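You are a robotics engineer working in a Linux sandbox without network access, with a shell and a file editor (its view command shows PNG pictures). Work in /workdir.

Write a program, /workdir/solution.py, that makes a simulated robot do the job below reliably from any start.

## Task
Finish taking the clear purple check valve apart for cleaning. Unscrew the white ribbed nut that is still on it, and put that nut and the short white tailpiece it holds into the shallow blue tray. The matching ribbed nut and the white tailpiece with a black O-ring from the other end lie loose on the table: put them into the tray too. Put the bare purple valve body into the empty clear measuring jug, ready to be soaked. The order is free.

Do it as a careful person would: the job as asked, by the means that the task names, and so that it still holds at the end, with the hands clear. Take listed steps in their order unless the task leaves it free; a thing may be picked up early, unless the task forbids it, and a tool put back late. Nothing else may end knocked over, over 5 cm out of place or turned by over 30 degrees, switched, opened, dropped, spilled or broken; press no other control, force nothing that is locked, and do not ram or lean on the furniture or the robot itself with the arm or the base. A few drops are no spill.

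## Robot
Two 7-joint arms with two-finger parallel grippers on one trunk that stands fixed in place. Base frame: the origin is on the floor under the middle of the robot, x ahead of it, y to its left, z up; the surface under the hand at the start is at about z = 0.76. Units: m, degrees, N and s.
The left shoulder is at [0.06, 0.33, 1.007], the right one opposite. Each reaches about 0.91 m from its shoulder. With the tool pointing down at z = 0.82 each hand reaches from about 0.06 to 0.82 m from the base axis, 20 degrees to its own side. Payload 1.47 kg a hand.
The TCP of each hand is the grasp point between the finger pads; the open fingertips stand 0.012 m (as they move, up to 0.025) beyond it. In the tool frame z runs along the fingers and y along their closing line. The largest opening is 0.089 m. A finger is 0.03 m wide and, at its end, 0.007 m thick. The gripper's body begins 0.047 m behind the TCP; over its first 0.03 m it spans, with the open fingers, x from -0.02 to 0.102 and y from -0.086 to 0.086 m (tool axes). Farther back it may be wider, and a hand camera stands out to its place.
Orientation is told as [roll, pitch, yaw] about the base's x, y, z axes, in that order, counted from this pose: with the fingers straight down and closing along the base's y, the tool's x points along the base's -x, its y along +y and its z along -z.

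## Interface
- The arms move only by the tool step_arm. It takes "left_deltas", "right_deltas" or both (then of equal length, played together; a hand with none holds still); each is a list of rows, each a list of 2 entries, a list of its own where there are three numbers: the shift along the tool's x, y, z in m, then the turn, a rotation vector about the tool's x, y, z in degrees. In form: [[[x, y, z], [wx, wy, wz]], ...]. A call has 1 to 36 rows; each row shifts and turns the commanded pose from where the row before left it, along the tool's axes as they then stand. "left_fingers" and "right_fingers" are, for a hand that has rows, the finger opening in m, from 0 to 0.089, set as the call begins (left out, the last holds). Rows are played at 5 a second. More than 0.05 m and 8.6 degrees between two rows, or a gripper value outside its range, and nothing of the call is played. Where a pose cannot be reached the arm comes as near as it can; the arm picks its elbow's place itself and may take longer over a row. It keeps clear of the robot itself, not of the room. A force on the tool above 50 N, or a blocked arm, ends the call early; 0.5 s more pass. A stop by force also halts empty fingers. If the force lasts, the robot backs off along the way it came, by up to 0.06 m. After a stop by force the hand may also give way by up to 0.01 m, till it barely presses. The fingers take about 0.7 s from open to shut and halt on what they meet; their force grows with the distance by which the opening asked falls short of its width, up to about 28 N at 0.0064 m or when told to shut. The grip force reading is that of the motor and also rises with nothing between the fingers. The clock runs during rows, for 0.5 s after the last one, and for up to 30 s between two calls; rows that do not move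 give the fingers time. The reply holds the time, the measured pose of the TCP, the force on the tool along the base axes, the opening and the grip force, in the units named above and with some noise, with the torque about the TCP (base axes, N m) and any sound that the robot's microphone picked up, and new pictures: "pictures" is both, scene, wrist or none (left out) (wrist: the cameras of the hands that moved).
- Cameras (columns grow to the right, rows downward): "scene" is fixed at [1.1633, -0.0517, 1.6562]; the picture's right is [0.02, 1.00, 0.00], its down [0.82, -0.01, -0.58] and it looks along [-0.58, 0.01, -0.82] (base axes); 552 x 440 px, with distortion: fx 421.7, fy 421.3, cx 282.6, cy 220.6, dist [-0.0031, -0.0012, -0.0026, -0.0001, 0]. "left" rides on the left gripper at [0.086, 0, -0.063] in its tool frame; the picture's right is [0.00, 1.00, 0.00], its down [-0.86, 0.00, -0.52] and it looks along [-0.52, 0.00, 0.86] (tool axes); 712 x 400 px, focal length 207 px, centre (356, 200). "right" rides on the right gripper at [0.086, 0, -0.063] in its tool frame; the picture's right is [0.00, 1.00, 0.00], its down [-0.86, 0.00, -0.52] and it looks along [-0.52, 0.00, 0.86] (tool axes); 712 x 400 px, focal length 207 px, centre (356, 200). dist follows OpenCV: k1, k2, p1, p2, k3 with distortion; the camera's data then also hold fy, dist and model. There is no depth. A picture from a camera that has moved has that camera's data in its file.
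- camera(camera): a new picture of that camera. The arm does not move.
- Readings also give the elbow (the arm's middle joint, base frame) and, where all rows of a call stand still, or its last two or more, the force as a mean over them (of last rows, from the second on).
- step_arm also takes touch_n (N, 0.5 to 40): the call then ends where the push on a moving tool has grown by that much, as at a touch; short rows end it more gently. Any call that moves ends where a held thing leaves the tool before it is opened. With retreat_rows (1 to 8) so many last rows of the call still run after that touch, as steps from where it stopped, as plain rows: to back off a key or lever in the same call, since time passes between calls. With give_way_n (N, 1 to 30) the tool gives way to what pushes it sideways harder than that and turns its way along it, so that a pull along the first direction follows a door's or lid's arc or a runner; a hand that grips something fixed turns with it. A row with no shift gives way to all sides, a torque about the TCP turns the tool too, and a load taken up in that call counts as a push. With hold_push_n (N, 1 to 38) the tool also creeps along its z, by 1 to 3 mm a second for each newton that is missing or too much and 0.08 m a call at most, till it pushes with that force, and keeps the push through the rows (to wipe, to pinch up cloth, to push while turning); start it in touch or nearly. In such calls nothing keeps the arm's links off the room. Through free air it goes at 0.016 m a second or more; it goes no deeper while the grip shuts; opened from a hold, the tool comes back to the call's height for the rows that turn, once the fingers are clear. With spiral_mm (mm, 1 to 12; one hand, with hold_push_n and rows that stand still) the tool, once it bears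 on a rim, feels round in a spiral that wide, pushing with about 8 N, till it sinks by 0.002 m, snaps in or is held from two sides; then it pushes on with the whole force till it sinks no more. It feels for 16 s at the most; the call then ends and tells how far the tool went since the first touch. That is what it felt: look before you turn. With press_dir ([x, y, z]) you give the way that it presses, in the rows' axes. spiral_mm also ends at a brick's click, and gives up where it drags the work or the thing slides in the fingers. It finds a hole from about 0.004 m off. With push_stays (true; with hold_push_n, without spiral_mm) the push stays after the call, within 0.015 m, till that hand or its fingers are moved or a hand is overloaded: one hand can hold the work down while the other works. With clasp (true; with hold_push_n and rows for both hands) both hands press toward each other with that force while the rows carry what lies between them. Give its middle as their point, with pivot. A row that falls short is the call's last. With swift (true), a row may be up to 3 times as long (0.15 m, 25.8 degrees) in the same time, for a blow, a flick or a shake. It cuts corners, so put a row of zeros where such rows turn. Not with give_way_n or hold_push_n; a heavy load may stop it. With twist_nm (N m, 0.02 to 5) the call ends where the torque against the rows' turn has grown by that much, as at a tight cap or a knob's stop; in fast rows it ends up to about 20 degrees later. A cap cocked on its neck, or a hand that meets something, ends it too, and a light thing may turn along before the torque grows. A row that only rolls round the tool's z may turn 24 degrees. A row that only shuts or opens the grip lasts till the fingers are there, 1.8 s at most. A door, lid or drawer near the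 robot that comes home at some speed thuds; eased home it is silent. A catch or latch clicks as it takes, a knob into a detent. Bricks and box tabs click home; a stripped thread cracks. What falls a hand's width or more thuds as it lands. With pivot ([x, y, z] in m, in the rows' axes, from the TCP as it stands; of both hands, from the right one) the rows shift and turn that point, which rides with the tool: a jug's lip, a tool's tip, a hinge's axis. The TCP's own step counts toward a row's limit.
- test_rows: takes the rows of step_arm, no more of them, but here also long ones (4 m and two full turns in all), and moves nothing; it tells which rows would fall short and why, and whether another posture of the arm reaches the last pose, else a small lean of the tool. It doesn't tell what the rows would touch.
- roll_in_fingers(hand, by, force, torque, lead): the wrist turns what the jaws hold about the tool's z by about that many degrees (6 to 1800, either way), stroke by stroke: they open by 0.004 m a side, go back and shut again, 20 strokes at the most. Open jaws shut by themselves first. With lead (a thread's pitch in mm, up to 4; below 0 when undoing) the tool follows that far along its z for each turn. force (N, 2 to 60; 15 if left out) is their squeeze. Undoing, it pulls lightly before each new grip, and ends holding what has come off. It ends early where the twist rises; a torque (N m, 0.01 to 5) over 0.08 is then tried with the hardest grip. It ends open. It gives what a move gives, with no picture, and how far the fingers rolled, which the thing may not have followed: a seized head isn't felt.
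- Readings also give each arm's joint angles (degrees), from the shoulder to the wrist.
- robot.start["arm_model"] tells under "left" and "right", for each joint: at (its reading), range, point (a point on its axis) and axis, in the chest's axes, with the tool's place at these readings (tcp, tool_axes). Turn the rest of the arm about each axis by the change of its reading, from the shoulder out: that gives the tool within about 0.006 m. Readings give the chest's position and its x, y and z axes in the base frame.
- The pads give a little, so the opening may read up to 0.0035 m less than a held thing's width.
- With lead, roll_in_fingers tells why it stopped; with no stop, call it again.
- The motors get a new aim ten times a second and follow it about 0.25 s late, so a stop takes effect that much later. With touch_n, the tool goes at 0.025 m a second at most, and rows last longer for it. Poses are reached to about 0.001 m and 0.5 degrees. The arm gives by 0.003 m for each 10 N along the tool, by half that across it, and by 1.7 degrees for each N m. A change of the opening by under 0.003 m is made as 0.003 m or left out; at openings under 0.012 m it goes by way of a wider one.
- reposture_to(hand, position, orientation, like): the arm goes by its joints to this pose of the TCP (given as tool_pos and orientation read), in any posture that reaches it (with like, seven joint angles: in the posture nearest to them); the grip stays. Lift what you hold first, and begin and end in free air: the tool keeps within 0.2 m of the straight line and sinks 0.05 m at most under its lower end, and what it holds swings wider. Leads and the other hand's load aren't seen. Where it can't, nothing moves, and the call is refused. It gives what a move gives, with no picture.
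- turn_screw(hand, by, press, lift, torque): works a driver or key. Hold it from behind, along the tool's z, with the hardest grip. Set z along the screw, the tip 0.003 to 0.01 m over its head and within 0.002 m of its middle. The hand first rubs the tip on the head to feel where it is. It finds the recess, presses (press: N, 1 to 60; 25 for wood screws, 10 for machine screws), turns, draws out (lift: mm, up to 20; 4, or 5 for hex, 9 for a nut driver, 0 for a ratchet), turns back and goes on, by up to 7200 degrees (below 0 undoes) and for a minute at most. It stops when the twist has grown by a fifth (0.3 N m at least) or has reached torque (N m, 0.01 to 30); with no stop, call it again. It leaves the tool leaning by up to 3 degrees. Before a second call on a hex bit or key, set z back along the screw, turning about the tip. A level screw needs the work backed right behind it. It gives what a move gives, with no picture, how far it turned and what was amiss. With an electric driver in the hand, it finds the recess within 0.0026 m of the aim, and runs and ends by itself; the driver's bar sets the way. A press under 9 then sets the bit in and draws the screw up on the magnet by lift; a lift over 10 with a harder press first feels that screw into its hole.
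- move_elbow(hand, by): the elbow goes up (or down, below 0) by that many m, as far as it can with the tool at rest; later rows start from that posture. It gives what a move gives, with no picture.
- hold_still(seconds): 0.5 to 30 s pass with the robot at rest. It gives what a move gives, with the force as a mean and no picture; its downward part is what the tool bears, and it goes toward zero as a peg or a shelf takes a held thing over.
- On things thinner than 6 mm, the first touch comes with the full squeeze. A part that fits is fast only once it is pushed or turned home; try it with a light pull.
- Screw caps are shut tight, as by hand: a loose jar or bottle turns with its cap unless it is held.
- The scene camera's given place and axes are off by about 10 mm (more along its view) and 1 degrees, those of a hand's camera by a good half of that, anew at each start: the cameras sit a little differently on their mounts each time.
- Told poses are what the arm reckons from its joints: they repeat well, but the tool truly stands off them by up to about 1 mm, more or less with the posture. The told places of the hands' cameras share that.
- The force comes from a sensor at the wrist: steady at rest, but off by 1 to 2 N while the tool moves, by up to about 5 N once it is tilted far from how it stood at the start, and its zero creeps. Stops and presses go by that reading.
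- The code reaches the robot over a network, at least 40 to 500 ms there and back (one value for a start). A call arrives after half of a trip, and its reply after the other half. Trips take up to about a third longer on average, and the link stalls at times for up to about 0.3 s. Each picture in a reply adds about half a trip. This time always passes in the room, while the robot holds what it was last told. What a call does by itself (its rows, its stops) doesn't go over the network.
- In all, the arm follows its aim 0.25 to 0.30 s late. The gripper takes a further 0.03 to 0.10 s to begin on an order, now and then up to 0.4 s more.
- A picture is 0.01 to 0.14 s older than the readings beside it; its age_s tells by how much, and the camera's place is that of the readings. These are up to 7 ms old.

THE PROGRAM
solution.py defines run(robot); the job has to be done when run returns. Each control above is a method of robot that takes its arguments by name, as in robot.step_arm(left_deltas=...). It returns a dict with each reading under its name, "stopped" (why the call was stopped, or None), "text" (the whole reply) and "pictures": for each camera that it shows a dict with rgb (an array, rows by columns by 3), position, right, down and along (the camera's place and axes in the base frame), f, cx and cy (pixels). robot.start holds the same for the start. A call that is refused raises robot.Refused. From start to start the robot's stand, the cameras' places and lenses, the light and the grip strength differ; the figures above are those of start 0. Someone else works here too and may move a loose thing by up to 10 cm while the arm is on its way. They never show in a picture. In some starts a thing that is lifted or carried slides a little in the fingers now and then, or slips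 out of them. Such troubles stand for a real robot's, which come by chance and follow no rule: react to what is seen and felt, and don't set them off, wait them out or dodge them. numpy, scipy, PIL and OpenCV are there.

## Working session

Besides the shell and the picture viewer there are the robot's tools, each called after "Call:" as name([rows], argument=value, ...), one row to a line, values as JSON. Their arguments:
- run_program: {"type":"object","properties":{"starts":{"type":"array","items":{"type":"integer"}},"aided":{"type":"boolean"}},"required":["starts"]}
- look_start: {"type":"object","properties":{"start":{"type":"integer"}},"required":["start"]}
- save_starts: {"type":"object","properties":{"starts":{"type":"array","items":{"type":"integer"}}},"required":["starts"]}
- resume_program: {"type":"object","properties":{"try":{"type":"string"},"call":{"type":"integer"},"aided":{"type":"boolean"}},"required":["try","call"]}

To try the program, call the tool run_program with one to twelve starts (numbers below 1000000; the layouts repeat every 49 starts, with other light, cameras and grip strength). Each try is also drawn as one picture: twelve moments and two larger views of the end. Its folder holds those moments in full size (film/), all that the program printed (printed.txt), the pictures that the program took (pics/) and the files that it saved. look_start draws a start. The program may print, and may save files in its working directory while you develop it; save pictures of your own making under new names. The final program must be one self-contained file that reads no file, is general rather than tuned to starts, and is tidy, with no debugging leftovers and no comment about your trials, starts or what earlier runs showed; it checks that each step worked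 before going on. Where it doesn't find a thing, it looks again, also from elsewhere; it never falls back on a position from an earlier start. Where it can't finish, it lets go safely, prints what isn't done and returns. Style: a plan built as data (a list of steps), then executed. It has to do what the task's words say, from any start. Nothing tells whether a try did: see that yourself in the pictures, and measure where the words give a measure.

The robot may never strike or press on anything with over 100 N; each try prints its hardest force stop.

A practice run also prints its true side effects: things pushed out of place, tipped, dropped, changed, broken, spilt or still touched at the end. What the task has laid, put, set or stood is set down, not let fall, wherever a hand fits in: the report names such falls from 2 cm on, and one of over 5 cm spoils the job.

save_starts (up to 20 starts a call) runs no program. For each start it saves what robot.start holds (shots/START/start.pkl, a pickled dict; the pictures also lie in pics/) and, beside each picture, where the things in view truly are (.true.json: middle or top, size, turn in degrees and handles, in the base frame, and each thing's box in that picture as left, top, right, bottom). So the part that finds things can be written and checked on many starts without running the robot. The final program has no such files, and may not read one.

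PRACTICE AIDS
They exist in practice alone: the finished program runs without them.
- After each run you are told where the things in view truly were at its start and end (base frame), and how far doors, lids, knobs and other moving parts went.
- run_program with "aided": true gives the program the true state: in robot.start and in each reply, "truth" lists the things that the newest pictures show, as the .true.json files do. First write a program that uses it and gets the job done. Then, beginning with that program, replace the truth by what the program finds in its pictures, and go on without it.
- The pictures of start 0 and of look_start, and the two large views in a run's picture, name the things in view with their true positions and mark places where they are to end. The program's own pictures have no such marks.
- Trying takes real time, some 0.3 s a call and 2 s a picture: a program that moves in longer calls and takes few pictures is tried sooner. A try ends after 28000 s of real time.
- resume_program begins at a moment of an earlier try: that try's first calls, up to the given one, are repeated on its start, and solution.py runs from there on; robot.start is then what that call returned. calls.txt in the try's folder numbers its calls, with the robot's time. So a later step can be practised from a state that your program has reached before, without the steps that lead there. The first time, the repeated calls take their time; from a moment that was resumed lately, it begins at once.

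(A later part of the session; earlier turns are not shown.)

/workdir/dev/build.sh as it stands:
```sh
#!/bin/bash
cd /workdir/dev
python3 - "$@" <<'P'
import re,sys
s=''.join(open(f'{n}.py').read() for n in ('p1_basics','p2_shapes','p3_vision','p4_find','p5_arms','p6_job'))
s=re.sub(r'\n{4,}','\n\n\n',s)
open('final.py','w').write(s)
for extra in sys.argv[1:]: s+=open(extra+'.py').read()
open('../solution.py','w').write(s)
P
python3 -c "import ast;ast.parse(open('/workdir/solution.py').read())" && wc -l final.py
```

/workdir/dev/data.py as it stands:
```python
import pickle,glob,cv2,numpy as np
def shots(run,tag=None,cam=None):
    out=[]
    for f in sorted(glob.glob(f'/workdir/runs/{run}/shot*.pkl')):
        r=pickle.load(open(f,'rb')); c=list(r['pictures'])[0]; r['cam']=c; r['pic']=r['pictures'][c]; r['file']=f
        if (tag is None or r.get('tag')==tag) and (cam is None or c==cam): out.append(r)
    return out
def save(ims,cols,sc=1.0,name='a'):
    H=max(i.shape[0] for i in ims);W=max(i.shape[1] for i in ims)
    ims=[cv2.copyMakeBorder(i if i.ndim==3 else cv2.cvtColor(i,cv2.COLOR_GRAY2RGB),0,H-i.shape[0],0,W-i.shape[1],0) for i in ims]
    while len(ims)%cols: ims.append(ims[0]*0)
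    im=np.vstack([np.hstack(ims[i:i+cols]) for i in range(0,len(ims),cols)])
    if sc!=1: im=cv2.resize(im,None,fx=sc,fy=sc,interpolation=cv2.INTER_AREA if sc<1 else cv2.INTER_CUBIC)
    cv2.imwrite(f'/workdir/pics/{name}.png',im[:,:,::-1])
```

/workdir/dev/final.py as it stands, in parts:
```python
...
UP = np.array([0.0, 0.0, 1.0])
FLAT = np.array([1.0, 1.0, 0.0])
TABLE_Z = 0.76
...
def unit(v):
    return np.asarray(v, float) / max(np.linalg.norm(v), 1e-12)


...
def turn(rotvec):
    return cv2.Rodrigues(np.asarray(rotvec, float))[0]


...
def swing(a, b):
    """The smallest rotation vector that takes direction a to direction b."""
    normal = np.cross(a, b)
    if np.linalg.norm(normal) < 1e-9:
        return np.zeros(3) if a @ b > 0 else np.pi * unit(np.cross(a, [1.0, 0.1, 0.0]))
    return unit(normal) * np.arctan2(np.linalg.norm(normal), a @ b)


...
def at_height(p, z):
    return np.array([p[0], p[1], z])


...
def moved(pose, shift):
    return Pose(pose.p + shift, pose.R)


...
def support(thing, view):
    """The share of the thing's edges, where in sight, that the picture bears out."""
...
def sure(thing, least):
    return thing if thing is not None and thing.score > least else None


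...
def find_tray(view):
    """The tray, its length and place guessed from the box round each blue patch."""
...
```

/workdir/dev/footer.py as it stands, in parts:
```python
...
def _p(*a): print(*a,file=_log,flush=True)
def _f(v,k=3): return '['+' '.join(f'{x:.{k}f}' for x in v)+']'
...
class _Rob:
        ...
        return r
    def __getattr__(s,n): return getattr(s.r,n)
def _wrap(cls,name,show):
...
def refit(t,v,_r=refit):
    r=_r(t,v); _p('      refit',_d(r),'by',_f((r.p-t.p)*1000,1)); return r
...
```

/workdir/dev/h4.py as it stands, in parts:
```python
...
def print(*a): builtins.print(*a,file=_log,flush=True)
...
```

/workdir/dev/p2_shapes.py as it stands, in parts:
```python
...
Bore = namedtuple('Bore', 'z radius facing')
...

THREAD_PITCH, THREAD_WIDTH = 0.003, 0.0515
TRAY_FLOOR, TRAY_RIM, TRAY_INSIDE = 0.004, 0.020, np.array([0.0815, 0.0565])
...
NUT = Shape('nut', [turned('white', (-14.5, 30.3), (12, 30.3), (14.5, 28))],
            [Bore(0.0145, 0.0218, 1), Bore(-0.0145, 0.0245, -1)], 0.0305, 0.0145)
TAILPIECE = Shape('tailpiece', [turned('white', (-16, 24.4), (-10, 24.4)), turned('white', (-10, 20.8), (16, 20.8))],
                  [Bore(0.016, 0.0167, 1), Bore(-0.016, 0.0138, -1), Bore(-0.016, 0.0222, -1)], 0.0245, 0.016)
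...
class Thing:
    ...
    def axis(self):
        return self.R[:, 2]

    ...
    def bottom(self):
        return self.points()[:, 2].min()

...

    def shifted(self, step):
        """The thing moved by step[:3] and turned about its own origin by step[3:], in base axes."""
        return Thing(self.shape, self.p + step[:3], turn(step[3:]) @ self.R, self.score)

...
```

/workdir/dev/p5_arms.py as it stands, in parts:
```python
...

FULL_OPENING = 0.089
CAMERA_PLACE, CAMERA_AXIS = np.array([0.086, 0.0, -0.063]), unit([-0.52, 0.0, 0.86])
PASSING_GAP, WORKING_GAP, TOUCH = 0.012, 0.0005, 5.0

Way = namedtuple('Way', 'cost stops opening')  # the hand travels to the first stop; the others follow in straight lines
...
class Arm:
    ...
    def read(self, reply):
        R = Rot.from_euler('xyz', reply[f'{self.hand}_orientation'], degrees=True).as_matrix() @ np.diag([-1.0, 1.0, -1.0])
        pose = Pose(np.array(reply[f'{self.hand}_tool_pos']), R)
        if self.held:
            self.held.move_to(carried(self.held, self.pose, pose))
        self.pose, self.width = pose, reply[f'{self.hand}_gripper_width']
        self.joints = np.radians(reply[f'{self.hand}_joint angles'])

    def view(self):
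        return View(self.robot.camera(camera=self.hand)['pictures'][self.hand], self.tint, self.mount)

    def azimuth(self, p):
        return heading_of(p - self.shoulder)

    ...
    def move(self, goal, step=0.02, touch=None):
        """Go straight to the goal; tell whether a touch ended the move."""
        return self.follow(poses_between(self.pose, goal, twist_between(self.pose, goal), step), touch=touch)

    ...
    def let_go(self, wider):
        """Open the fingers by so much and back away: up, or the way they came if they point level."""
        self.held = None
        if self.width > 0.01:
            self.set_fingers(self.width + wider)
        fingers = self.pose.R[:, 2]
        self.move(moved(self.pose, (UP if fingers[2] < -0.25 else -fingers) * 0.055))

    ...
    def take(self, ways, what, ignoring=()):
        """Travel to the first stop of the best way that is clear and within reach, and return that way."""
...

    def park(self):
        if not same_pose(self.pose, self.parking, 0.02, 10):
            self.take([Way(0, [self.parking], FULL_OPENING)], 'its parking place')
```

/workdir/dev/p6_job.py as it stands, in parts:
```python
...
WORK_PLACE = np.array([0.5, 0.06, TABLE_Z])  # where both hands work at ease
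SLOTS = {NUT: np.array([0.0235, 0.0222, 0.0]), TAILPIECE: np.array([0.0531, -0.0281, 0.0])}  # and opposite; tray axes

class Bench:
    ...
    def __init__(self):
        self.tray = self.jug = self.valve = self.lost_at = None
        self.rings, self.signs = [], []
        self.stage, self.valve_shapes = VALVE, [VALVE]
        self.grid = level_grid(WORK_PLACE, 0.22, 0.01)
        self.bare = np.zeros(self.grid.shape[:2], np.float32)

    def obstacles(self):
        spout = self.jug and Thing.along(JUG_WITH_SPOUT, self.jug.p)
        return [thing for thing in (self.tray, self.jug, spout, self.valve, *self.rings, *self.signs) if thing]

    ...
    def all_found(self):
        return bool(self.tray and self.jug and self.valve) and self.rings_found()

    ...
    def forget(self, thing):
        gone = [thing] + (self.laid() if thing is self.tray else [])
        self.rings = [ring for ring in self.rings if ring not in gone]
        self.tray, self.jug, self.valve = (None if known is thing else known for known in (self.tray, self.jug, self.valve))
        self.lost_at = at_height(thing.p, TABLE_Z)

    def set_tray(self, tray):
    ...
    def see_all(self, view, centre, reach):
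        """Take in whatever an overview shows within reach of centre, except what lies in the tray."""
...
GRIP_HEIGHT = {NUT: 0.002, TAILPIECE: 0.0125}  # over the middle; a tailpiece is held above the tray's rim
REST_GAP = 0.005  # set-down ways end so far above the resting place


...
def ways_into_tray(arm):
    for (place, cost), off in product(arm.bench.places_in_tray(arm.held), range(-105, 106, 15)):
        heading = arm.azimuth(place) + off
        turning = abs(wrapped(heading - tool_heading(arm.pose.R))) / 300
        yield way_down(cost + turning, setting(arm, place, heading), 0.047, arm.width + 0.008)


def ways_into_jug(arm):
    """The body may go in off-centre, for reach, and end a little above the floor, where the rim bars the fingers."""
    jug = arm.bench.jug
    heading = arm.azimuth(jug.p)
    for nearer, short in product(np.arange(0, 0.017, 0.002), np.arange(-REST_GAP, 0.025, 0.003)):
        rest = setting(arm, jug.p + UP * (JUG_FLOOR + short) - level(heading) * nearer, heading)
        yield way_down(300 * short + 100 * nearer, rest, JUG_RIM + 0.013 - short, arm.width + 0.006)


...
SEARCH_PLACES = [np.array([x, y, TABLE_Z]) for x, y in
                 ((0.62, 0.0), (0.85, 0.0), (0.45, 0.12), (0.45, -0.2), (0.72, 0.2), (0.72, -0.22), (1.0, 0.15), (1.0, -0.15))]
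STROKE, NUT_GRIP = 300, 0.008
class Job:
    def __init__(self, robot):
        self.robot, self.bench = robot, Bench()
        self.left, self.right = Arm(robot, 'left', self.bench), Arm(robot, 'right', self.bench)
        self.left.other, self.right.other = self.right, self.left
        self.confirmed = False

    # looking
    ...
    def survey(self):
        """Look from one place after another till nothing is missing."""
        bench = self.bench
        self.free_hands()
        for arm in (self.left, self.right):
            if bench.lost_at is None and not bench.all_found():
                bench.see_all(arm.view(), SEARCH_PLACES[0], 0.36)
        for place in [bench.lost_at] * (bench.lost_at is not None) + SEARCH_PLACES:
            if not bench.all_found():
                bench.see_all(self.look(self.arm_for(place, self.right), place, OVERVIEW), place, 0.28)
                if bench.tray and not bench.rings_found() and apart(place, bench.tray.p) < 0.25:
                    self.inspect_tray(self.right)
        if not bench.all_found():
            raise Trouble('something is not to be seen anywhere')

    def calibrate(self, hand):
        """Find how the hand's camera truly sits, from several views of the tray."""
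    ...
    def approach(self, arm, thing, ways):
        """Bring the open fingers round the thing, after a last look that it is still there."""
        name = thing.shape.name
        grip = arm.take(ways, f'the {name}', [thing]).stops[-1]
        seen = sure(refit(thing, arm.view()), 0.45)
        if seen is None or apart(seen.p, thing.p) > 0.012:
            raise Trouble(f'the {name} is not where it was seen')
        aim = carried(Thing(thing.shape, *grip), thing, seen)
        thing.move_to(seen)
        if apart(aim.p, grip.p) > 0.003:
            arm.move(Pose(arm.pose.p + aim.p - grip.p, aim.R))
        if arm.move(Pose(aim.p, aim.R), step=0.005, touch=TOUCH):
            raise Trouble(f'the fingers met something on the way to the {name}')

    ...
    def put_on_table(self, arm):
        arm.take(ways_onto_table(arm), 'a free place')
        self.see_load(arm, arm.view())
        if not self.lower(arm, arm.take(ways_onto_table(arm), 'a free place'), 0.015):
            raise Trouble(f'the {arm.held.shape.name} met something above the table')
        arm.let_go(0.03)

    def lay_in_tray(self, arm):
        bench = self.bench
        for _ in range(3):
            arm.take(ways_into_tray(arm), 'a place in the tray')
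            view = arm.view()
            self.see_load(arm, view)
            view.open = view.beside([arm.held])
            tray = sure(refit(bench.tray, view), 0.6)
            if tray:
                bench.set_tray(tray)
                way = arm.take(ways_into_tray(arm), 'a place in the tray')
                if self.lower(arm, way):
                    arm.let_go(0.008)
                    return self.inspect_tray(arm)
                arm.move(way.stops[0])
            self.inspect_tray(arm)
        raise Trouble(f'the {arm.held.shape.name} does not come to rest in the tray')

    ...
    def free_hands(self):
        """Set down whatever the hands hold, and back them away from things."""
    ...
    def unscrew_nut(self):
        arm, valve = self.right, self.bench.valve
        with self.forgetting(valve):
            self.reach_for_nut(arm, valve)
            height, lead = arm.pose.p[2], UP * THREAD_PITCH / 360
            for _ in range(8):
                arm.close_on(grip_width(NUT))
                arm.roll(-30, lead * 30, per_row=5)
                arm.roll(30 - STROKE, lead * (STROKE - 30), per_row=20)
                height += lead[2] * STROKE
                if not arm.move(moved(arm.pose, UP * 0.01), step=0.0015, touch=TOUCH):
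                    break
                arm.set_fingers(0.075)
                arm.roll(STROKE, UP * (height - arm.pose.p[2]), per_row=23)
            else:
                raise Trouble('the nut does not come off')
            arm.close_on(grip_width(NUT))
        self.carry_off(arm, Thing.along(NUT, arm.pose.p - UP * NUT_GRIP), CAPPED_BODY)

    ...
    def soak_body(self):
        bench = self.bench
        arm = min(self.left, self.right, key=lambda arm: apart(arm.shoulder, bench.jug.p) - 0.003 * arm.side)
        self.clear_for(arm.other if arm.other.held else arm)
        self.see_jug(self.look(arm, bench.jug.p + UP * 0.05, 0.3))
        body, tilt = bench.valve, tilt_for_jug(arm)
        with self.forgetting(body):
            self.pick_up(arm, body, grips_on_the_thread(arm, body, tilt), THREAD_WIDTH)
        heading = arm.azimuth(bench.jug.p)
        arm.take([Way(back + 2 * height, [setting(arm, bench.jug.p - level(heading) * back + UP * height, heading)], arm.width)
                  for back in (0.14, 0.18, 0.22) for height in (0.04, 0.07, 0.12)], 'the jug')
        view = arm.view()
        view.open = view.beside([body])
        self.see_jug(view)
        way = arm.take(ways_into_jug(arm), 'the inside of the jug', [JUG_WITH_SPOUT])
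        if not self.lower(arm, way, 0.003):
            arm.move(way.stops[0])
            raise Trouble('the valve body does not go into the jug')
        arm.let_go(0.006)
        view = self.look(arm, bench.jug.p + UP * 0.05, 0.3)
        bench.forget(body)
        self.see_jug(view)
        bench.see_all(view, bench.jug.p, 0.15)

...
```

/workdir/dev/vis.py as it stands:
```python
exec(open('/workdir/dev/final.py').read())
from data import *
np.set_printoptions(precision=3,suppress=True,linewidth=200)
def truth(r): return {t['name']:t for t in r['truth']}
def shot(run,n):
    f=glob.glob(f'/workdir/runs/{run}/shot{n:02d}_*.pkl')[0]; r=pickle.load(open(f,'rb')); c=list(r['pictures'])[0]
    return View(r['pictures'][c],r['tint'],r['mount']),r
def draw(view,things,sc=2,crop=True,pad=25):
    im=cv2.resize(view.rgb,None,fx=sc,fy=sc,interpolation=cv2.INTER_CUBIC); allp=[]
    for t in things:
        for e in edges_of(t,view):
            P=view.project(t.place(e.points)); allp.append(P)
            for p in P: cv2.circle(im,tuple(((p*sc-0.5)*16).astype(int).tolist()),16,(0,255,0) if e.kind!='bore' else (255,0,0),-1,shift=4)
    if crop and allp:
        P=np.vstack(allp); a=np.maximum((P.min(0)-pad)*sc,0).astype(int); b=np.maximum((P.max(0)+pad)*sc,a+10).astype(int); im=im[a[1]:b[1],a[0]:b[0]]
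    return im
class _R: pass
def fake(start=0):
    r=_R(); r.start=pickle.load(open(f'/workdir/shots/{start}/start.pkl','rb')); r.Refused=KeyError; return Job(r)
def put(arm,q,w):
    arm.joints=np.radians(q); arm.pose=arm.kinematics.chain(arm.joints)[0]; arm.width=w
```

```bash
cd /workdir/dev; python3 - <<'E'
import re
def sub(f,a,b,n=1):
    s=open(f).read(); assert s.count(a)>=1,(f,a); assert n==0 or s.count(a)==n,(f,a,s.count(a)); open(f,'w').write(s.replace(a,b))
sub('p2_shapes.py',"""    def shifted(self, step):""","""    def come_to_rest(self, floor):
        \"\"\"Take the pose in which the thing stands, or lies, on a floor at this height.\"\"\"
        self.R = turn(swing(self.axis, UP * np.sign(self.axis[2]) if self.upright else unit(self.axis * FLAT))) @ self.R
        self.p = self.p + UP * (floor - self.bottom())

    def shifted(self, step):""")
sub('p2_shapes.py',"THREAD_PITCH, THREAD_WIDTH = 0.003, 0.0515","THREAD_PITCH, THREAD_TURNS, THREAD_WIDTH = 0.003, 4, 0.0515")
sub('p2_shapes.py',"Bore(-0.0145, 0.0245, -1)], 0.0305, 0.0145)","Bore(-0.0145, 0.0245, -1)], 0.0312, 0.0145)")
f='p6_job.py'
sub(f,"SLOTS = {NUT: np.array([0.0235, 0.0222, 0.0]), TAILPIECE: np.array([0.0531, -0.0281, 0.0])}","SLOTS = {NUT: np.array([0.0245, 0.022, 0.0]), TAILPIECE: np.array([0.0538, -0.0288, 0.0])}")
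sub(f,"self.tray = self.jug = self.valve = self.lost_at = None","self.tray = self.jug = self.valve = self.lost = None")
sub(f,"""        return [thing for thing in (self.tray, self.jug, spout, self.valve, *self.rings, *self.signs) if thing]""",
"""        lost = self.lost and not self.all_found() and self.lost.bottom() < TABLE_Z + 0.01 and self.lost
        return [thing for thing in (self.tray, self.jug, spout, self.valve, lost, *self.rings, *self.signs) if thing]""")
sub(f,"        self.lost_at = at_height(thing.p, TABLE_Z)\n","        self.lost = thing\n")
sub(f,"""        self.free_hands()
        for arm in (self.left, self.right):
            if bench.lost_at is None and not bench.all_found():
                bench.see_all(arm.view(), SEARCH_PLACES[0], 0.36)
        for place in [bench.lost_at] * (bench.lost_at is not None) + SEARCH_PLACES:""",
"""        for arm in (self.left, self.right):
            if not bench.lost and not bench.all_found():
                bench.see_all(arm.view(), SEARCH_PLACES[0], 0.36)
        for place in ([at_height(bench.lost.p, TABLE_Z)] if bench.lost else []) + SEARCH_PLACES:""")
sub(f,"range(-105, 106, 15)):\n        heading = arm.azimuth(place) + off","range(-105, 106, 5)):\n        heading = arm.azimuth(place) + off")
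sub(f,"0.047, arm.width + 0.008)","0.047, arm.width + RELEASE)")
sub(f,"REST_GAP = 0.005  # set-down ways end so far above the resting place","REST_GAP = 0.005  # set-down ways end so far above the resting place\nRELEASE = 0.006  # the fingers open by so much where there is little room")
sub(f,"JUG_RIM + 0.013 - short, arm.width + 0.006)","JUG_RIM + 0.013 - short, arm.width + RELEASE)")
sub(f,"        arm.let_go(0.006)\n","        arm.let_go(RELEASE)\n")
sub(f,"                    arm.let_go(0.008)\n","                    arm.held.come_to_rest(TABLE_Z + TRAY_FLOOR)\n                    arm.let_go(RELEASE)\n")
sub(f,"        arm.let_go(0.03)\n","        arm.held.come_to_rest(TABLE_Z)\n        arm.let_go(0.03)\n")
sub(f,"seen = sure(refit(thing, arm.view()), 0.45)","seen = sure(refit(thing, arm.view()), 0.4)")
sub(f,"        self.confirmed = False\n","        self.unscrewed, self.confirmed = 0, False\n")
sub(f,"""                height += lead[2] * STROKE
                if not arm.move(moved(arm.pose, UP * 0.01), step=0.0015, touch=TOUCH):
                    break
""","""                height, self.unscrewed = height + lead[2] * STROKE, self.unscrewed + STROKE
                if self.unscrewed >= 360 * THREAD_TURNS and not arm.move(moved(arm.pose, UP * 0.01), step=0.001, touch=TOUCH):
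                    break
""")
f='p5_arms.py'
sub(f,"""            self.take([Way(0, [self.parking], FULL_OPENING)], 'its parking place')""",
"""            self.take([Way(0, [self.parking], FULL_OPENING)], 'its parking place')
        if np.abs(self.joints - self.kinematics.at)[:3].max() > np.radians(100):
            angles = Rot.from_matrix(self.parking.R @ STRAIGHT_DOWN).as_euler('xyz', degrees=True)
            self.read(self.robot.reposture_to(hand=self.hand, position=self.parking.p.tolist(), orientation=angles.tolist(),
                                              like=np.degrees(self.kinematics.at).tolist()))""")
sub(f,"    def park(self):\n","    def park(self):\n        \"\"\"Go out of the way, and unwind a shoulder that has come far round.\"\"\"\n")
sub(f,".as_matrix() @ np.diag([-1.0, 1.0, -1.0])",".as_matrix() @ STRAIGHT_DOWN")
sub(f,"FULL_OPENING = 0.089\n","FULL_OPENING = 0.089\nSTRAIGHT_DOWN = np.diag([-1.0, 1.0, -1.0])  # the tool's axes where roll, pitch and yaw read zero\n")
sub('footer.py',"    def __getattr__(s,n)","""    def reposture_to(s,**k):
        r=s.r.reposture_to(**k); s.calls+=1; _p(f"   #{s.calls} reposture",k['hand'],_f(r[k['hand']+'_joint angles'],0),r['stopped']); return r
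    def __getattr__(s,n)""")
E
./build.sh footer
```

```text
1475 final.py
```

Call:
run_program(starts=[0,1,2,3,4], aided=true)

```text
start 0: the program ran to its end; ended at 490 s after 282 calls; force stops 0; side effects: none; picture: runs/013_start0/film.png
truly, at the start (base frame, m): clear check valve middle [0.674, 0.05, 0.791], turned -24.0 degrees; outlet tailpiece middle [0.641, -0.023, 0.791], turned 156.0 degrees; blue parts tray middle [0.59, -0.15, 0.77], turned -90.0 degrees; inlet tailpiece middle [0.5, 0.05, 0.776], turned -90.0 degrees; parts tray top [0.59, -0.15, 0.764], turned -90.0 degrees; inlet union nut middle [0.47, -0.05, 0.774], turned -90.0 degrees; measuring jug middle [0.915, 0.0, 0.832], turned 0.0 degrees; inlet o-ring middle [0.5, 0.05, 0.791], turned -90.0 degrees
truly, at the end (base frame, m): clear check valve middle [0.897, -0.001, 0.827], turned 37.0 degrees; outlet tailpiece middle [0.618, -0.097, 0.78], turned 93.0 degrees; blue parts tray middle [0.589, -0.15, 0.77], turned -90.0 degrees; inlet tailpiece middle [0.562, -0.202, 0.78], turned -92.0 degrees; parts tray top [0.589, -0.15, 0.764], turned -90.0 degrees; inlet union nut middle [0.57, -0.125, 0.778], turned -87.0 degrees; measuring jug middle [0.912, 0.0, 0.832], turned 1.0 degrees; inlet o-ring middle [0.562, -0.202, 0.795], turned -92.0 degrees
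truly, parts that move: desk sign back leaf turns from -20 (shut) to 0 (open) degrees: 0 at the start, 0 to 0 on the way, 0 at the end; valve flap turns from 0 (shut) to 50 (open) degrees: -0 at the start, -0 to -0 on the way, -0 at the end
Trouble on the way to "the nut is unscrewed and laid in the tray": the right arm has no clear way to a place in the tray
Trouble on the way to "every nut that is off the valve lies in the tray": the left arm has no clear way to its parking place
Trouble on the way to "every nut that is off the valve lies in the tray": the right arm has no clear way to a place in the tray
Trouble on the way to "every nut that is off the valve lies in the tray": the right arm has no clear way to a place in the tray
Trouble on the way to "every nut that is off the valve lies in the tray": the right arm has no clear way to a place in the tray
Trouble on the way to "every nut that is off the valve lies in the tray": the right arm has no clear way to a place in the tray
Trouble on the way to "every nut that is off the valve lies in the tray": the right arm has no clear way to a place in the tray
Trouble on the way to "every nut that is off the valve lies in the tray": the right arm has no clear way to a place in the tray
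Trouble on the way to "every nut that is off the valve lies in the tray": the right arm has no clear way to a place in the tray
Trouble on the way to "every nut that is off the valve lies in the tray": the right arm has no clear way to a place in the tray
Not done: every nut that is off the valve lies in the tray

start 1: the program ran to its end; ended at 312 s after 130 calls; force stops 0; side effects: none; picture: runs/013_start1/film.png
truly, at the start (base frame, m): clear check valve middle [0.674, 0.1, 0.791], turned -24.0 degrees; outlet tailpiece middle [0.641, 0.027, 0.791], turned 156.0 degrees; blue parts tray middle [0.59, -0.1, 0.77], turned -90.0 degrees; inlet tailpiece middle [0.5, 0.1, 0.776], turned -90.0 degrees; parts tray top [0.59, -0.1, 0.764], turned -90.0 degrees; inlet union nut middle [0.47, 0.0, 0.774], turned -90.0 degrees; measuring jug middle [0.915, 0.05, 0.832], turned 0.0 degrees; inlet o-ring middle [0.5, 0.1, 0.791], turned -90.0 degrees
truly, at the end (base frame, m): clear check valve middle [0.674, 0.1, 0.791], turned -24.0 degrees; outlet tailpiece middle [0.641, 0.027, 0.791], turned 156.0 degrees; blue parts tray middle [0.528, -0.172, 0.77], turned -90.0 degrees; inlet tailpiece middle [0.499, -0.224, 0.78], turned -91.0 degrees; parts tray top [0.528, -0.172, 0.764], turned -90.0 degrees; inlet union nut middle [0.508, -0.147, 0.778], turned -117.0 degrees; measuring jug middle [0.915, 0.05, 0.832], turned 0.0 degrees; inlet o-ring middle [0.499, -0.224, 0.795], turned -91.0 degrees; grey tailpiece middle [0.61, -0.54, 0.82], turned 90.0 degrees
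truly, parts that move: desk sign back leaf turns from -20 (shut) to 0 (open) degrees: 0 at the start, 0 to 0 on the way, 0 at the end
Trouble on the way to "the left camera is calibrated": the views of the tray do not agree
Trouble on the way to "the left camera is calibrated": the views of the tray do not agree
Trouble on the way to "the left camera is calibrated": the views of the tray do not agree
Trouble on the way to "the valve stands on its bare end": the valve is no longer where it was
Trouble on the way to "the valve stands on its bare end": the valve is no longer where it was
Trouble on the way to "the valve stands on its bare end": the valve is no longer where it was
Trouble on the way to "the valve stands on its bare end": the valve is not where it was seen
Trouble on the way to "the valve stands on its bare end": the valve is no longer where it was
Trouble on the way to "the valve stands on its bare end": the valve is no longer where it was
Trouble on the way to "the valve stands on its bare end": the valve is no longer where it was
Trouble on the way to "the valve stands on its bare end": the valve is no longer where it was
Not done: the left camera is calibrated
Not done: the valve stands on its bare end
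Not done: the valve is held while its nut is on it
Not done: the nut is unscrewed and laid in the tray
Not done: the tailpiece is lifted off and laid in the tray
Not done: the bare body is in the jug

start 2: the program ran to its end; ended at 327 s after 164 calls; force stops 0; side effects: none; picture: runs/013_start2/film.png
truly, at the start (base frame, m): clear check valve middle [0.624, 0.05, 0.791], turned -24.0 degrees; outlet tailpiece middle [0.591, -0.023, 0.791], turned 156.0 degrees; blue parts tray middle [0.54, -0.15, 0.77], turned -90.0 degrees; inlet tailpiece middle [0.45, 0.05, 0.776], turned -90.0 degrees; parts tray top [0.54, -0.15, 0.764], turned -90.0 degrees; inlet union nut middle [0.42, -0.05, 0.774], turned -90.0 degrees; measuring jug middle [0.865, 0.0, 0.832], turned 0.0 degrees; inlet o-ring middle [0.45, 0.05, 0.791], turned -90.0 degrees
truly, at the end (base frame, m): clear check valve middle [0.851, -0.002, 0.827], turned 45.0 degrees; outlet tailpiece middle [0.513, -0.204, 0.78], turned 99.0 degrees; blue parts tray middle [0.54, -0.15, 0.77], turned -90.0 degrees; inlet tailpiece middle [0.57, -0.097, 0.78], turned -89.0 degrees; parts tray top [0.54, -0.15, 0.764], turned -90.0 degrees; inlet union nut middle [0.42, -0.05, 0.774], turned -90.0 degrees; measuring jug middle [0.865, 0.0, 0.832], turned 0.0 degrees; grey tailpiece middle [0.56, -0.59, 0.82], turned 90.0 degrees; grey union nut middle [0.56, -0.59, 0.801], turned -90.0 degrees; outlet union nut middle [0.359, 0.101, 0.774], turned -7.0 degrees; grey pipe union middle [0.56, -0.59, 0.782], turned -90.0 degrees
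truly, parts that move: desk sign back leaf turns from -20 (shut) to 0 (open) degrees: 0 at the start, 0 to 0 on the way, 0 at the end; valve flap turns from 0 (shut) to 50 (open) degrees: -0 at the start, -0 to -0 on the way, -0 at the end
Trouble on the way to "every nut that is off the valve lies in the tray": the right arm has no clear way to the nut
Trouble on the way to "every nut that is off the valve lies in the tray": the right arm has no clear way to the nut
Trouble on the way to "every nut that is off the valve lies in the tray": the right arm has no clear way to the nut
Trouble on the way to "every nut that is off the valve lies in the tray": the right arm has no clear way to the nut
Trouble on the way to "every nut that is off the valve lies in the tray": the right arm has no clear way to the nut
Trouble on the way to "every nut that is off the valve lies in the tray": the right arm has no clear way to the nut
Trouble on the way to "every nut that is off the valve lies in the tray": the right arm has no clear way to the nut
Trouble on the way to "every nut that is off the valve lies in the tray": the right arm has no clear way to the nut
Trouble on the way to "every nut that is off the valve lies in the tray": the right arm has no clear way to the nut
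Trouble on the way to "every nut that is off the valve lies in the tray": the right arm has no clear way to the nut
Trouble on the way to "the nut is unscrewed and laid in the tray": the right arm has no clear way to a place in the tray
Trouble on the way to "the tailpiece is lifted off and laid in the tray": the left arm has no clear way to its parking place
Not done: every nut that is off the valve lies in the tray

start 3: the program ran to its end; ended at 256 s after 120 calls; force stops 0; side effects: none; picture: runs/013_start3/film.png
truly, at the start (base frame, m): clear check valve middle [0.624, 0.15, 0.791], turned -24.0 degrees; outlet tailpiece middle [0.591, 0.077, 0.791], turned 156.0 degrees; blue parts tray middle [0.54, -0.05, 0.77], turned -90.0 degrees; inlet tailpiece middle [0.45, 0.15, 0.776], turned -90.0 degrees; parts tray top [0.54, -0.05, 0.764], turned -90.0 degrees; inlet union nut middle [0.42, 0.05, 0.774], turned -90.0 degrees; measuring jug middle [0.865, 0.1, 0.832], turned 0.0 degrees; inlet o-ring middle [0.45, 0.15, 0.791], turned -90.0 degrees
truly, at the end (base frame, m): clear check valve middle [0.624, 0.15, 0.791], turned -24.0 degrees; outlet tailpiece middle [0.591, 0.077, 0.791], turned 156.0 degrees; blue parts tray middle [0.539, -0.05, 0.77], turned -90.0 degrees; inlet tailpiece middle [0.511, -0.102, 0.78], turned -90.0 degrees; parts tray top [0.539, -0.05, 0.764], turned -90.0 degrees; inlet union nut middle [0.517, -0.027, 0.778], turned -82.0 degrees; measuring jug middle [0.865, 0.1, 0.832], turned 0.0 degrees; grey tailpiece middle [0.56, -0.49, 0.82], turned 90.0 degrees; grey union nut middle [0.56, -0.49, 0.801], turned -90.0 degrees; grey pipe union middle [0.56, -0.49, 0.782], turned -90.0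 degrees
truly, parts that move: desk sign back leaf turns from -20 (shut) to 0 (open) degrees: 0 at the start, 0 to 0 on the way, 0 at the end
Trouble on the way to "the left camera is calibrated": the views of the tray do not agree
Trouble on the way to "the left camera is calibrated": the views of the tray do not agree
Trouble on the way to "the left camera is calibrated": the views of the tray do not agree
Trouble on the way to "the valve stands on its bare end": the valve is not where it was seen
Trouble on the way to "the valve stands on its bare end": the valve is not where it was seen
Trouble on the way to "the valve stands on its bare end": the valve is not where it was seen
Trouble on the way to "the valve stands on its bare end": the valve is no longer where it was
Trouble on the way to "the valve stands on its bare end": the valve is not where it was seen
Trouble on the way to "the valve stands on its bare end": the valve is no longer where it was
Trouble on the way to "the valve stands on its bare end": the valve is not where it was seen
Trouble on the way to "the valve stands on its bare end": the valve is not where it was seen
Not done: the left camera is calibrated
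Not done: the valve stands on its bare end
Not done: the valve is held while its nut is on it
Not done: the nut is unscrewed and laid in the tray
Not done: the tailpiece is lifted off and laid in the tray
Not done: the bare body is in the jug

start 4: the program ran to its end; ended at 530 s after 241 calls; force stops 0; side effects: none; picture: runs/013_start4/film.png
truly, at the start (base frame, m): clear check valve middle [0.624, 0.1, 0.791], turned -24.0 degrees; outlet tailpiece middle [0.591, 0.027, 0.791], turned 156.0 degrees; blue parts tray middle [0.54, -0.1, 0.77], turned -90.0 degrees; inlet tailpiece middle [0.45, 0.1, 0.776], turned -90.0 degrees; parts tray top [0.54, -0.1, 0.764], turned -90.0 degrees; inlet union nut middle [0.42, 0.0, 0.774], turned -90.0 degrees; measuring jug middle [0.865, 0.05, 0.832], turned 0.0 degrees; inlet o-ring middle [0.45, 0.1, 0.791], turned -90.0 degrees; outlet union nut middle [0.599, 0.044, 0.791], turned -24.0 degrees
truly, at the end (base frame, m): clear check valve middle [0.851, 0.048, 0.827], turned 50.0 degrees; outlet tailpiece middle [0.568, -0.047, 0.78], turned 132.0 degrees; blue parts tray middle [0.539, -0.1, 0.77], turned -90.0 degrees; inlet tailpiece middle [0.508, -0.154, 0.78], turned -91.0 degrees; parts tray top [0.539, -0.1, 0.764], turned -90.0 degrees; inlet union nut middle [0.519, -0.075, 0.778], turned -89.0 degrees; measuring jug middle [0.865, 0.05, 0.832], turned 0.0 degrees; grey tailpiece middle [0.56, -0.54, 0.82], turned 90.0 degrees; grey union nut middle [0.56, -0.54, 0.801], turned -90.0 degrees; grey pipe union middle [0.56, -0.54, 0.782], turned -90.0 degrees; inlet o-ring middle [0.508, -0.154, 0.795], turned -91.0 degrees
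truly, parts that move: desk sign back leaf turns from -20 (shut) to 0 (open) degrees: 0 at the start, 0 to 0 on the way, 0 at the end; valve flap turns from 0 (shut) to 50 (open) degrees: -0 at the start, -0 to -0 on the way, -0 at the end
Trouble on the way to "the nut is unscrewed and laid in the tray": the right arm has no clear way to a place in the tray
Trouble on the way to "every nut that is off the valve lies in the tray": the nut is no longer where it was
Trouble on the way to "the nut is unscrewed and laid in the tray": the nut does not come to rest in the tray
Trouble on the way to "the tray, the jug, the valve and its loose parts are found": the right arm has no clear way to a viewpoint
Trouble on the way to "the tray, the jug, the valve and its loose parts are found": the right arm has no clear way to a viewpoint
Trouble on the way to "the tray, the jug, the valve and its loose parts are found": the right arm has no clear way to a viewpoint
Trouble on the way to "the tray, the jug, the valve and its loose parts are found": the right arm has no clear way to a viewpoint
Trouble on the way to "the tray, the jug, the valve and its loose parts are found": the right arm has no clear way to a viewpoint
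Trouble on the way to "the tray, the jug, the valve and its loose parts are found": the right arm has no clear way to a viewpoint
Trouble on the way to "the tray, the jug, the valve and its loose parts are found": the right arm has no clear way to a viewpoint
Trouble on the way to "the tray, the jug, the valve and its loose parts are found": the right arm has no clear way to a viewpoint
Trouble on the way to "the tray, the jug, the valve and its loose parts are found": the right arm has no clear way to a viewpoint
Trouble on the way to "the tray, the jug, the valve and its loose parts are found": the right arm has no clear way to a viewpoint
Done.
```

```bash
cd /workdir/runs; head -70 013_start1/log.txt | cut -c1-190; echo; echo ======; head -50 013_start3/log.txt | cut -c1-190
```

```text
STEP the tray, the jug, the valve and its loose parts are found t=0 cpu=0
   #1 pic 1 left
   see_all 
        tray [0.592 -0.093 0.760] tilt 0 s=0.79 ERR [2.3 7.3 0.0] (0)
        jug [0.901 0.047 0.760] tilt 0 s=0.79 ERR [1.2 -3.0 0.0] (0)
        valve [0.676 0.098 0.791] tilt 90 s=0.58 ERR [2.3 -1.7 0.0] (90)
        tailpiece [0.506 0.100 0.783] tilt 83 s=0.93 ERR [5.9 0.1 7.0] (0)
        nut [0.474 0.003 0.774] tilt 0 s=0.78 ERR [3.5 2.9 0.5] (0)
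        signs []
STEP the left camera is calibrated t=0 cpu=1
   #2 t5.8 r n16 [0.3003 -0.4000 1.0988] h60 t0 F [0.2 -0.1 0.1] T [0.01 0.03 0.00] w 0.0887 [20 -48 -21 131 -15 96 -56]  
   take its parking place cost 0.00 room 328.0
   #3 t13.2 l n31 [0.5958 -0.0876 0.9262] h62 t15 F [0.2 0.1 -0.4] T [0.00 0.02 0.00] w 0.0887 [52 55 -21 44 2 86 100]  
   take a viewpoint cost 0.00 room 132.5
   #4 pic 2 left
   #5 t16.8 l n10 [0.5401 -0.0856 0.9193] h-9 t35 F [0.3 -0.1 -0.1] T [-0.01 0.06 0.03] w 0.0887 [64 20 -22 112 -32 23 64]  
   take a viewpoint cost 0.00 room 121.4
   #6 pic 3 left
   #7 t20.9 l n9 [0.5799 -0.0540 0.8320] h-73 t31 F [0.3 0.2 0.1] T [0.00 0.06 0.01] w 0.0887 [-2 38 38 108 -1 18 -47]  
   take a viewpoint cost 0.00 room 35.0
      moved blue parts tray [0.59, -0.1, 0.77] -> [0.528, -0.172, 0.77] 0
   #8 pic 4 left
   #9 t25.1 l n9 [0.5904 -0.0949 0.9264] h-139 t15 F [0.3 -0.2 -0.1] T [0.04 0.05 -0.01] w 0.0887 [18 59 40 43 -19 88 -95]  
   take a viewpoint cost 0.00 room 133.7
   #10 pic 5 left
TROUBLE Trouble('the views of the tray do not agree')
STEP the tray, the jug, the valve and its loose parts are found t=25.1 cpu=2
   #11 t30.5 l n15 [0.2987 0.3990 1.1008] h-60 t0 F [0.3 -0.3 -0.1] T [0.04 0.05 0.00] w 0.0887 [-35 -45 11 131 8 94 -87]  
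   take its parking place cost 0.00 room 328.0
   #12 t33.5 r n10 [0.5709 -0.1280 1.0222] h59 t31 F [0.4 -0.2 0.3] T [0.01 0.05 0.03] w 0.0887 [41 -1 -25 118 30 44 -62]  
   take a viewpoint cost 0.00 room 225.0
   #13 pic 6 right
   see_all 
        tray [0.524 -0.165 0.760] tilt 0 s=1.00 ERR [-3.9 7.2 0.0] (0)
        jug [0.901 0.047 0.760] tilt 0 s=0.79 ERR [1.2 -3.0 0.0] (0)
        valve [0.676 0.098 0.791] tilt 90 s=0.58 ERR [2.3 -1.7 0.0] (90)
        tailpiece [0.494 0.106 0.776] tilt 0 s=0.87 ERR [-5.7 5.8 0.0] (0)
        nut [0.465 0.005 0.774] tilt 0 s=0.86 ERR [-4.9 5.3 0.5] (0)
        signs ['[0.80 -0.12]']
STEP the left camera is calibrated t=33.5 cpu=3
   #14 t37.7 r n10 [0.2986 -0.3995 1.0980] h60 t1 F [0.0 -0.3 0.1] T [0.04 0.02 0.00] w 0.0887 [20 -50 -21 132 -15 95 -55]  
   take its parking place cost 0.00 room 328.0
   #15 t42.7 l n16 [0.5289 -0.1594 0.9268] h53 t15 F [0.4 -0.2 -0.2] T [0.03 0.04 0.01] w 0.0887 [-105 -71 100 42 55 96 84]  
   take a viewpoint cost 0.00 room 119.9
   #16 pic 7 left
   #17 t46.3 l n10 [0.4736 -0.1494 0.9183] h-17 t35 F [0.4 -0.4 0.0] T [0.04 0.07 0.05] w 0.0887 [-60 -64 97 108 68 42 -1]  
   take a viewpoint cost 0.00 room 121.6
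   #18 pic 8 left
   #19 t49.6 l n9 [0.5187 -0.1264 0.8320] h-82 t31 F [0.3 -0.3 -0.1] T [0.05 0.05 0.01] w 0.0887 [-94 -49 122 101 85 55 -94]  
   take a viewpoint cost 0.00 room 35.1
   #20 pic 9 left
   #21 t53.0 l n9 [0.5195 -0.1663 0.9259] h-147 t15 F [0.4 0.2 -0.5] T [-0.02 0.07 0.00] w 0.0887 [-119 -61 126 44 58 97 -118]  
   take a viewpoint cost 0.00 room 134.7
   #22 pic 10 left
TROUBLE Trouble('the views of the tray do not agree')
STEP the tray, the jug, the valve and its loose parts are found t=53.0 cpu=3
   #23 t58.5 l n16 [0.2990 0.3986 1.1008] h-60 t0 F [0.4 -0.2 -0.2] T [0.02 0.06 0.00] w 0.0887 [-62 -52 25 130 20 98 -103]  
   take its parking place cost 0.00 room 328.0
   #24 reposture left [-11 -44 -3 131 -2 92 -73] None
   #25 t63.2 r n8 [0.5005 -0.1982 1.0203] h55 t31 F [0.0 0.4 0.1] T [-0.06 -0.01 -0.02] w 0.0887 [41 -21 -29 136 16 41 -53]  
   take a viewpoint cost 0.00 room 225.1
   #26 pic 11 right
   see_all 
        tray [0.524 -0.165 0.760] tilt 0 s=0.99 ERR [-4.4 7.0 0.0] (0)
        jug [0.901 0.047 0.760] tilt 0 s=0.79 ERR [1.2 -3.0 0.0] (0)
        valve [0.676 0.098 0.791] tilt 90 s=0.58 ERR [2.3 -1.7 0.0] (90)
        nut [0.465 0.006 0.774] tilt 0 s=0.85 ERR [-5.1 6.5 0.5] (0)
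        tailpiece [0.494 0.108 0.776] tilt 0 s=0.84 ERR [-5.6 7.5 0.0] (0)
        signs ['[0.81 -0.12]']
STEP the left camera is calibrated t=63.2 cpu=3

======
STEP the tray, the jug, the valve and its loose parts are found t=0 cpu=0
   #1 pic 1 left
   see_all 
        tray [0.548 -0.038 0.760] tilt 0 s=0.86 ERR [7.7 11.7 0.0] (0)
        jug [0.853 0.107 0.760] tilt 0 s=0.83 ERR [3.0 6.7 0.0] (0)
        valve [0.629 0.154 0.791] tilt 90 s=0.60 ERR [4.9 3.7 0.0] (90)
        tailpiece [0.464 0.153 0.776] tilt 0 s=0.95 ERR [14.4 2.7 0.0] (0)
        nut [0.430 0.056 0.774] tilt 0 s=0.90 ERR [10.0 6.1 0.5] (0)
        signs ['[0.73 -0.05]']
STEP the left camera is calibrated t=0 cpu=2
   #2 t6.6 r n16 [0.3003 -0.4008 1.0999] h60 t0 F [0.1 -0.1 0.4] T [0.02 0.01 0.00] w 0.0887 [10 -46 -16 131 -11 94 -61]  
   take its parking place cost 0.00 room 328.0
   #3 t13.9 l n31 [0.5505 -0.0334 0.9259] h63 t15 F [-0.2 0.1 0.1] T [-0.02 -0.03 -0.02] w 0.0887 [60 35 -26 80 -0 71 101]  
   take a viewpoint cost 0.00 room 107.9
   #4 pic 2 left
   #5 t17.1 l n10 [0.4966 -0.0316 0.9188] h-7 t35 F [-0.1 -0.3 0.3] T [0.04 0.02 0.01] w 0.0887 [68 9 -26 126 -44 23 74]  
   take a viewpoint cost 0.00 room 121.4
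   #6 pic 3 left
   #7 t20.3 l n9 [0.5346 0.0005 0.8320] h-72 t31 F [0.2 0.0 -0.2] T [-0.01 -0.01 -0.01] w 0.0887 [-2 25 36 123 27 15 -69]  
   take a viewpoint cost 0.00 room 35.0
   #8 pic 4 left
   #9 t23.5 l n9 [0.5438 -0.0418 0.9264] h-137 t15 F [-0.2 0.4 -0.1] T [-0.06 -0.02 0.02] w 0.0887 [8 36 34 80 -5 71 -98]  
   take a viewpoint cost 0.00 room 118.5
   #10 pic 5 left
TROUBLE Trouble('the views of the tray do not agree')
STEP the tray, the jug, the valve and its loose parts are found t=23.5 cpu=3
   #11 t28.4 l n14 [0.3002 0.3995 1.1003] h-60 t0 F [-0.1 0.1 -0.1] T [-0.02 -0.02 -0.01] w 0.0887 [-25 -44 5 131 4 93 -81]  
   take its parking place cost 0.00 room 328.0
   #12 t31.4 r n11 [0.5322 -0.0753 1.0214] h66 t31 F [-0.3 0.4 1.3] T [-0.11 -0.01 -0.04] w 0.0887 [31 -4 -9 121 30 43 -62]  
   take a viewpoint cost 0.00 room 192.1
   #13 pic 6 right
   see_all 
        tray [0.547 -0.052 0.760] tilt 0 s=1.00 ERR [6.6 -2.0 0.0] (0)
        jug [0.853 0.107 0.760] tilt 0 s=0.83 ERR [3.0 6.7 0.0] (0)
        valve [0.629 0.154 0.791] tilt 90 s=0.60 ERR [4.9 3.7 0.0] (90)
        nut [0.424 0.048 0.774] tilt 0 s=0.91 ERR [4.3 -2.0 0.5] (0)
        tailpiece [0.454 0.149 0.776] tilt 0 s=0.89 ERR [3.9 -0.7 0.0] (0)
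        signs ['[0.77 -0.08]']
STEP the left camera is calibrated t=31.4 cpu=3
   #14 t35.3 r n11 [0.2994 -0.4003 1.0987] h60 t0 F [0.0 0.3 0.5] T [-0.02 0.00 0.01] w 0.0887 [11 -46 -16 131 -12 94 -61]  
   take its parking place cost 0.00 room 328.0
   #15 t40.1 l n16 [0.5483 -0.0457 0.9263] h62 t15 F [0.0 0.6 0.4] T [-0.09 0.03 -0.02] w 0.0887 [-95 -58 106 75 40 82 80]  
   take a viewpoint cost 0.00 room 132.5
   #16 pic 7 left
   #17 t44.2 l n10 [0.4972 -0.0442 0.9175] h-8 t35 F [0.0 0.1 0.1] T [-0.01 0.00 -0.03] w 0.0887 [-61 -40 103 124 40 22 13]  
   take a viewpoint cost 0.00 room 121.4
   #18 pic 8 left
   #19 t47.3 l n9 [0.5345 -0.0135 0.8321] h-73 t31 F [0.0 0.3 0.1] T [-0.01 -0.01 0.00] w 0.0887 [-122 -25 152 117 68 32 -95]  
   take a viewpoint cost 0.00 room 35.0
   #20 pic 9 left
```

```bash
cd /workdir/dev; cat > t14.py <<'E'
import sys
exec(open('vis.py').read())
ims=[]
for run,ns in (('013_start1',(7,8,9,10)),('013_start3',(2,3,4,5))):
    V=[shot(run,n)[0] for n in ns]
    seen=find_tray(V[1]); print(seen and (seen.p,seen.score))
    m,t=calibrate(V,seen); print(m*1000,t.p,[round(support(t,v),2) for v in V])
    row=[cv2.resize(draw(v,[t],sc=2,pad=40),(480,360)) for v in V]; ims.append(np.hstack(row))
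save(np.vstack(ims))
E
python3 t14.py
```

```text
NoneTraceback (most recent call last):
  File "/workdir/dev/t14.py", line 7, in <module>
    m,t=calibrate(V,seen); print(m*1000,t.p,[round(support(t,v),2) for v in V])
        ~~~~~~~~~^^^^^^^^
  File "<string>", line 463, in calibrate
  File "<string>", line 396, in match_edges
  File "<string>", line 339, in edges_of
AttributeError: 'NoneType' object has no attribute 'shape'
```

View /workdir/pics/a.png

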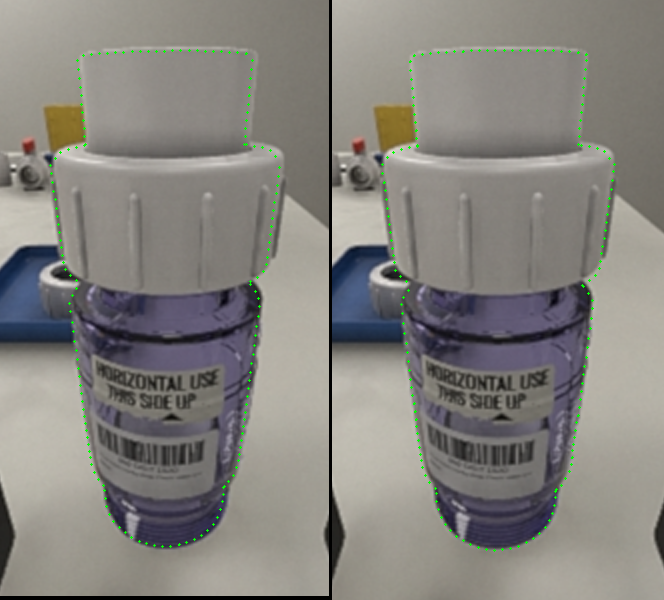

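```bash
cd /workdir/dev; cat > t14.py <<'E'
import sys
exec(open('vis.py').read())
ims=[]
for run,ns in (('013_start1',(7,8,9,10)),('013_start3',(2,3,4,5))):
    V=[shot(run,n)[0] for n in ns]
    for v in V:
        seen=find_tray(v); print(seen and (seen.p,seen.score))
    row=[cv2.resize(v.rgb,(445,250)) for v in V]; ims.append(np.hstack(row))
    row=[cv2.resize(np.dstack([v.maps['blue']*255,v.open*100,v.open*0]).astype(np.uint8),(445,250)) for v in V]; ims.append(np.hstack(row))
save(np.vstack(ims))
E
python3 t14.py
```

```text
(array([ 0.521, -0.175,  0.76 ]), 0.48760422793301667)
None
None
None
None
None
None
NoneTraceback (most recent call last):
  File "/workdir/dev/t14.py", line 10, in <module>
    save(np.vstack(ims))
    ~~~~^^^^^^^^^^^^^^^^
TypeError: save() missing 1 required positional argument: 'cols'
```

View /workdir/pics/a.png

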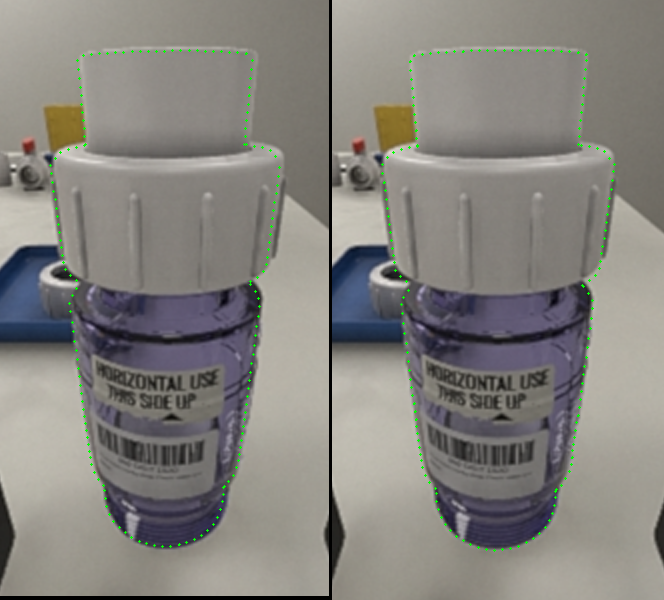

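```bash
cd /workdir/dev; grep -n "def save" -A8 data.py; cat >> vis.py <<'E'
def show(im): cv2.imwrite('/workdir/pics/a.png',np.ascontiguousarray(im[...,::-1]))
E
sed -i 's/^save(np.vstack(ims))/show(np.vstack(ims))/' t14.py; python3 t14.py
```

```text
8:def save(ims,cols,sc=1.0,name='a'):
9-    H=max(i.shape[0] for i in ims);W=max(i.shape[1] for i in ims)
10-    ims=[cv2.copyMakeBorder(i if i.ndim==3 else cv2.cvtColor(i,cv2.COLOR_GRAY2RGB),0,H-i.shape[0],0,W-i.shape[1],0) for i in ims]
11-    while len(ims)%cols: ims.append(ims[0]*0)
12-    im=np.vstack([np.hstack(ims[i:i+cols]) for i in range(0,len(ims),cols)])
13-    if sc!=1: im=cv2.resize(im,None,fx=sc,fy=sc,interpolation=cv2.INTER_AREA if sc<1 else cv2.INTER_CUBIC)
14-    cv2.imwrite(f'/workdir/pics/{name}.png',im[:,:,::-1])
(array([ 0.521, -0.175,  0.76 ]), 0.48760422793301667)
None
None
None
None
None
None
None
```

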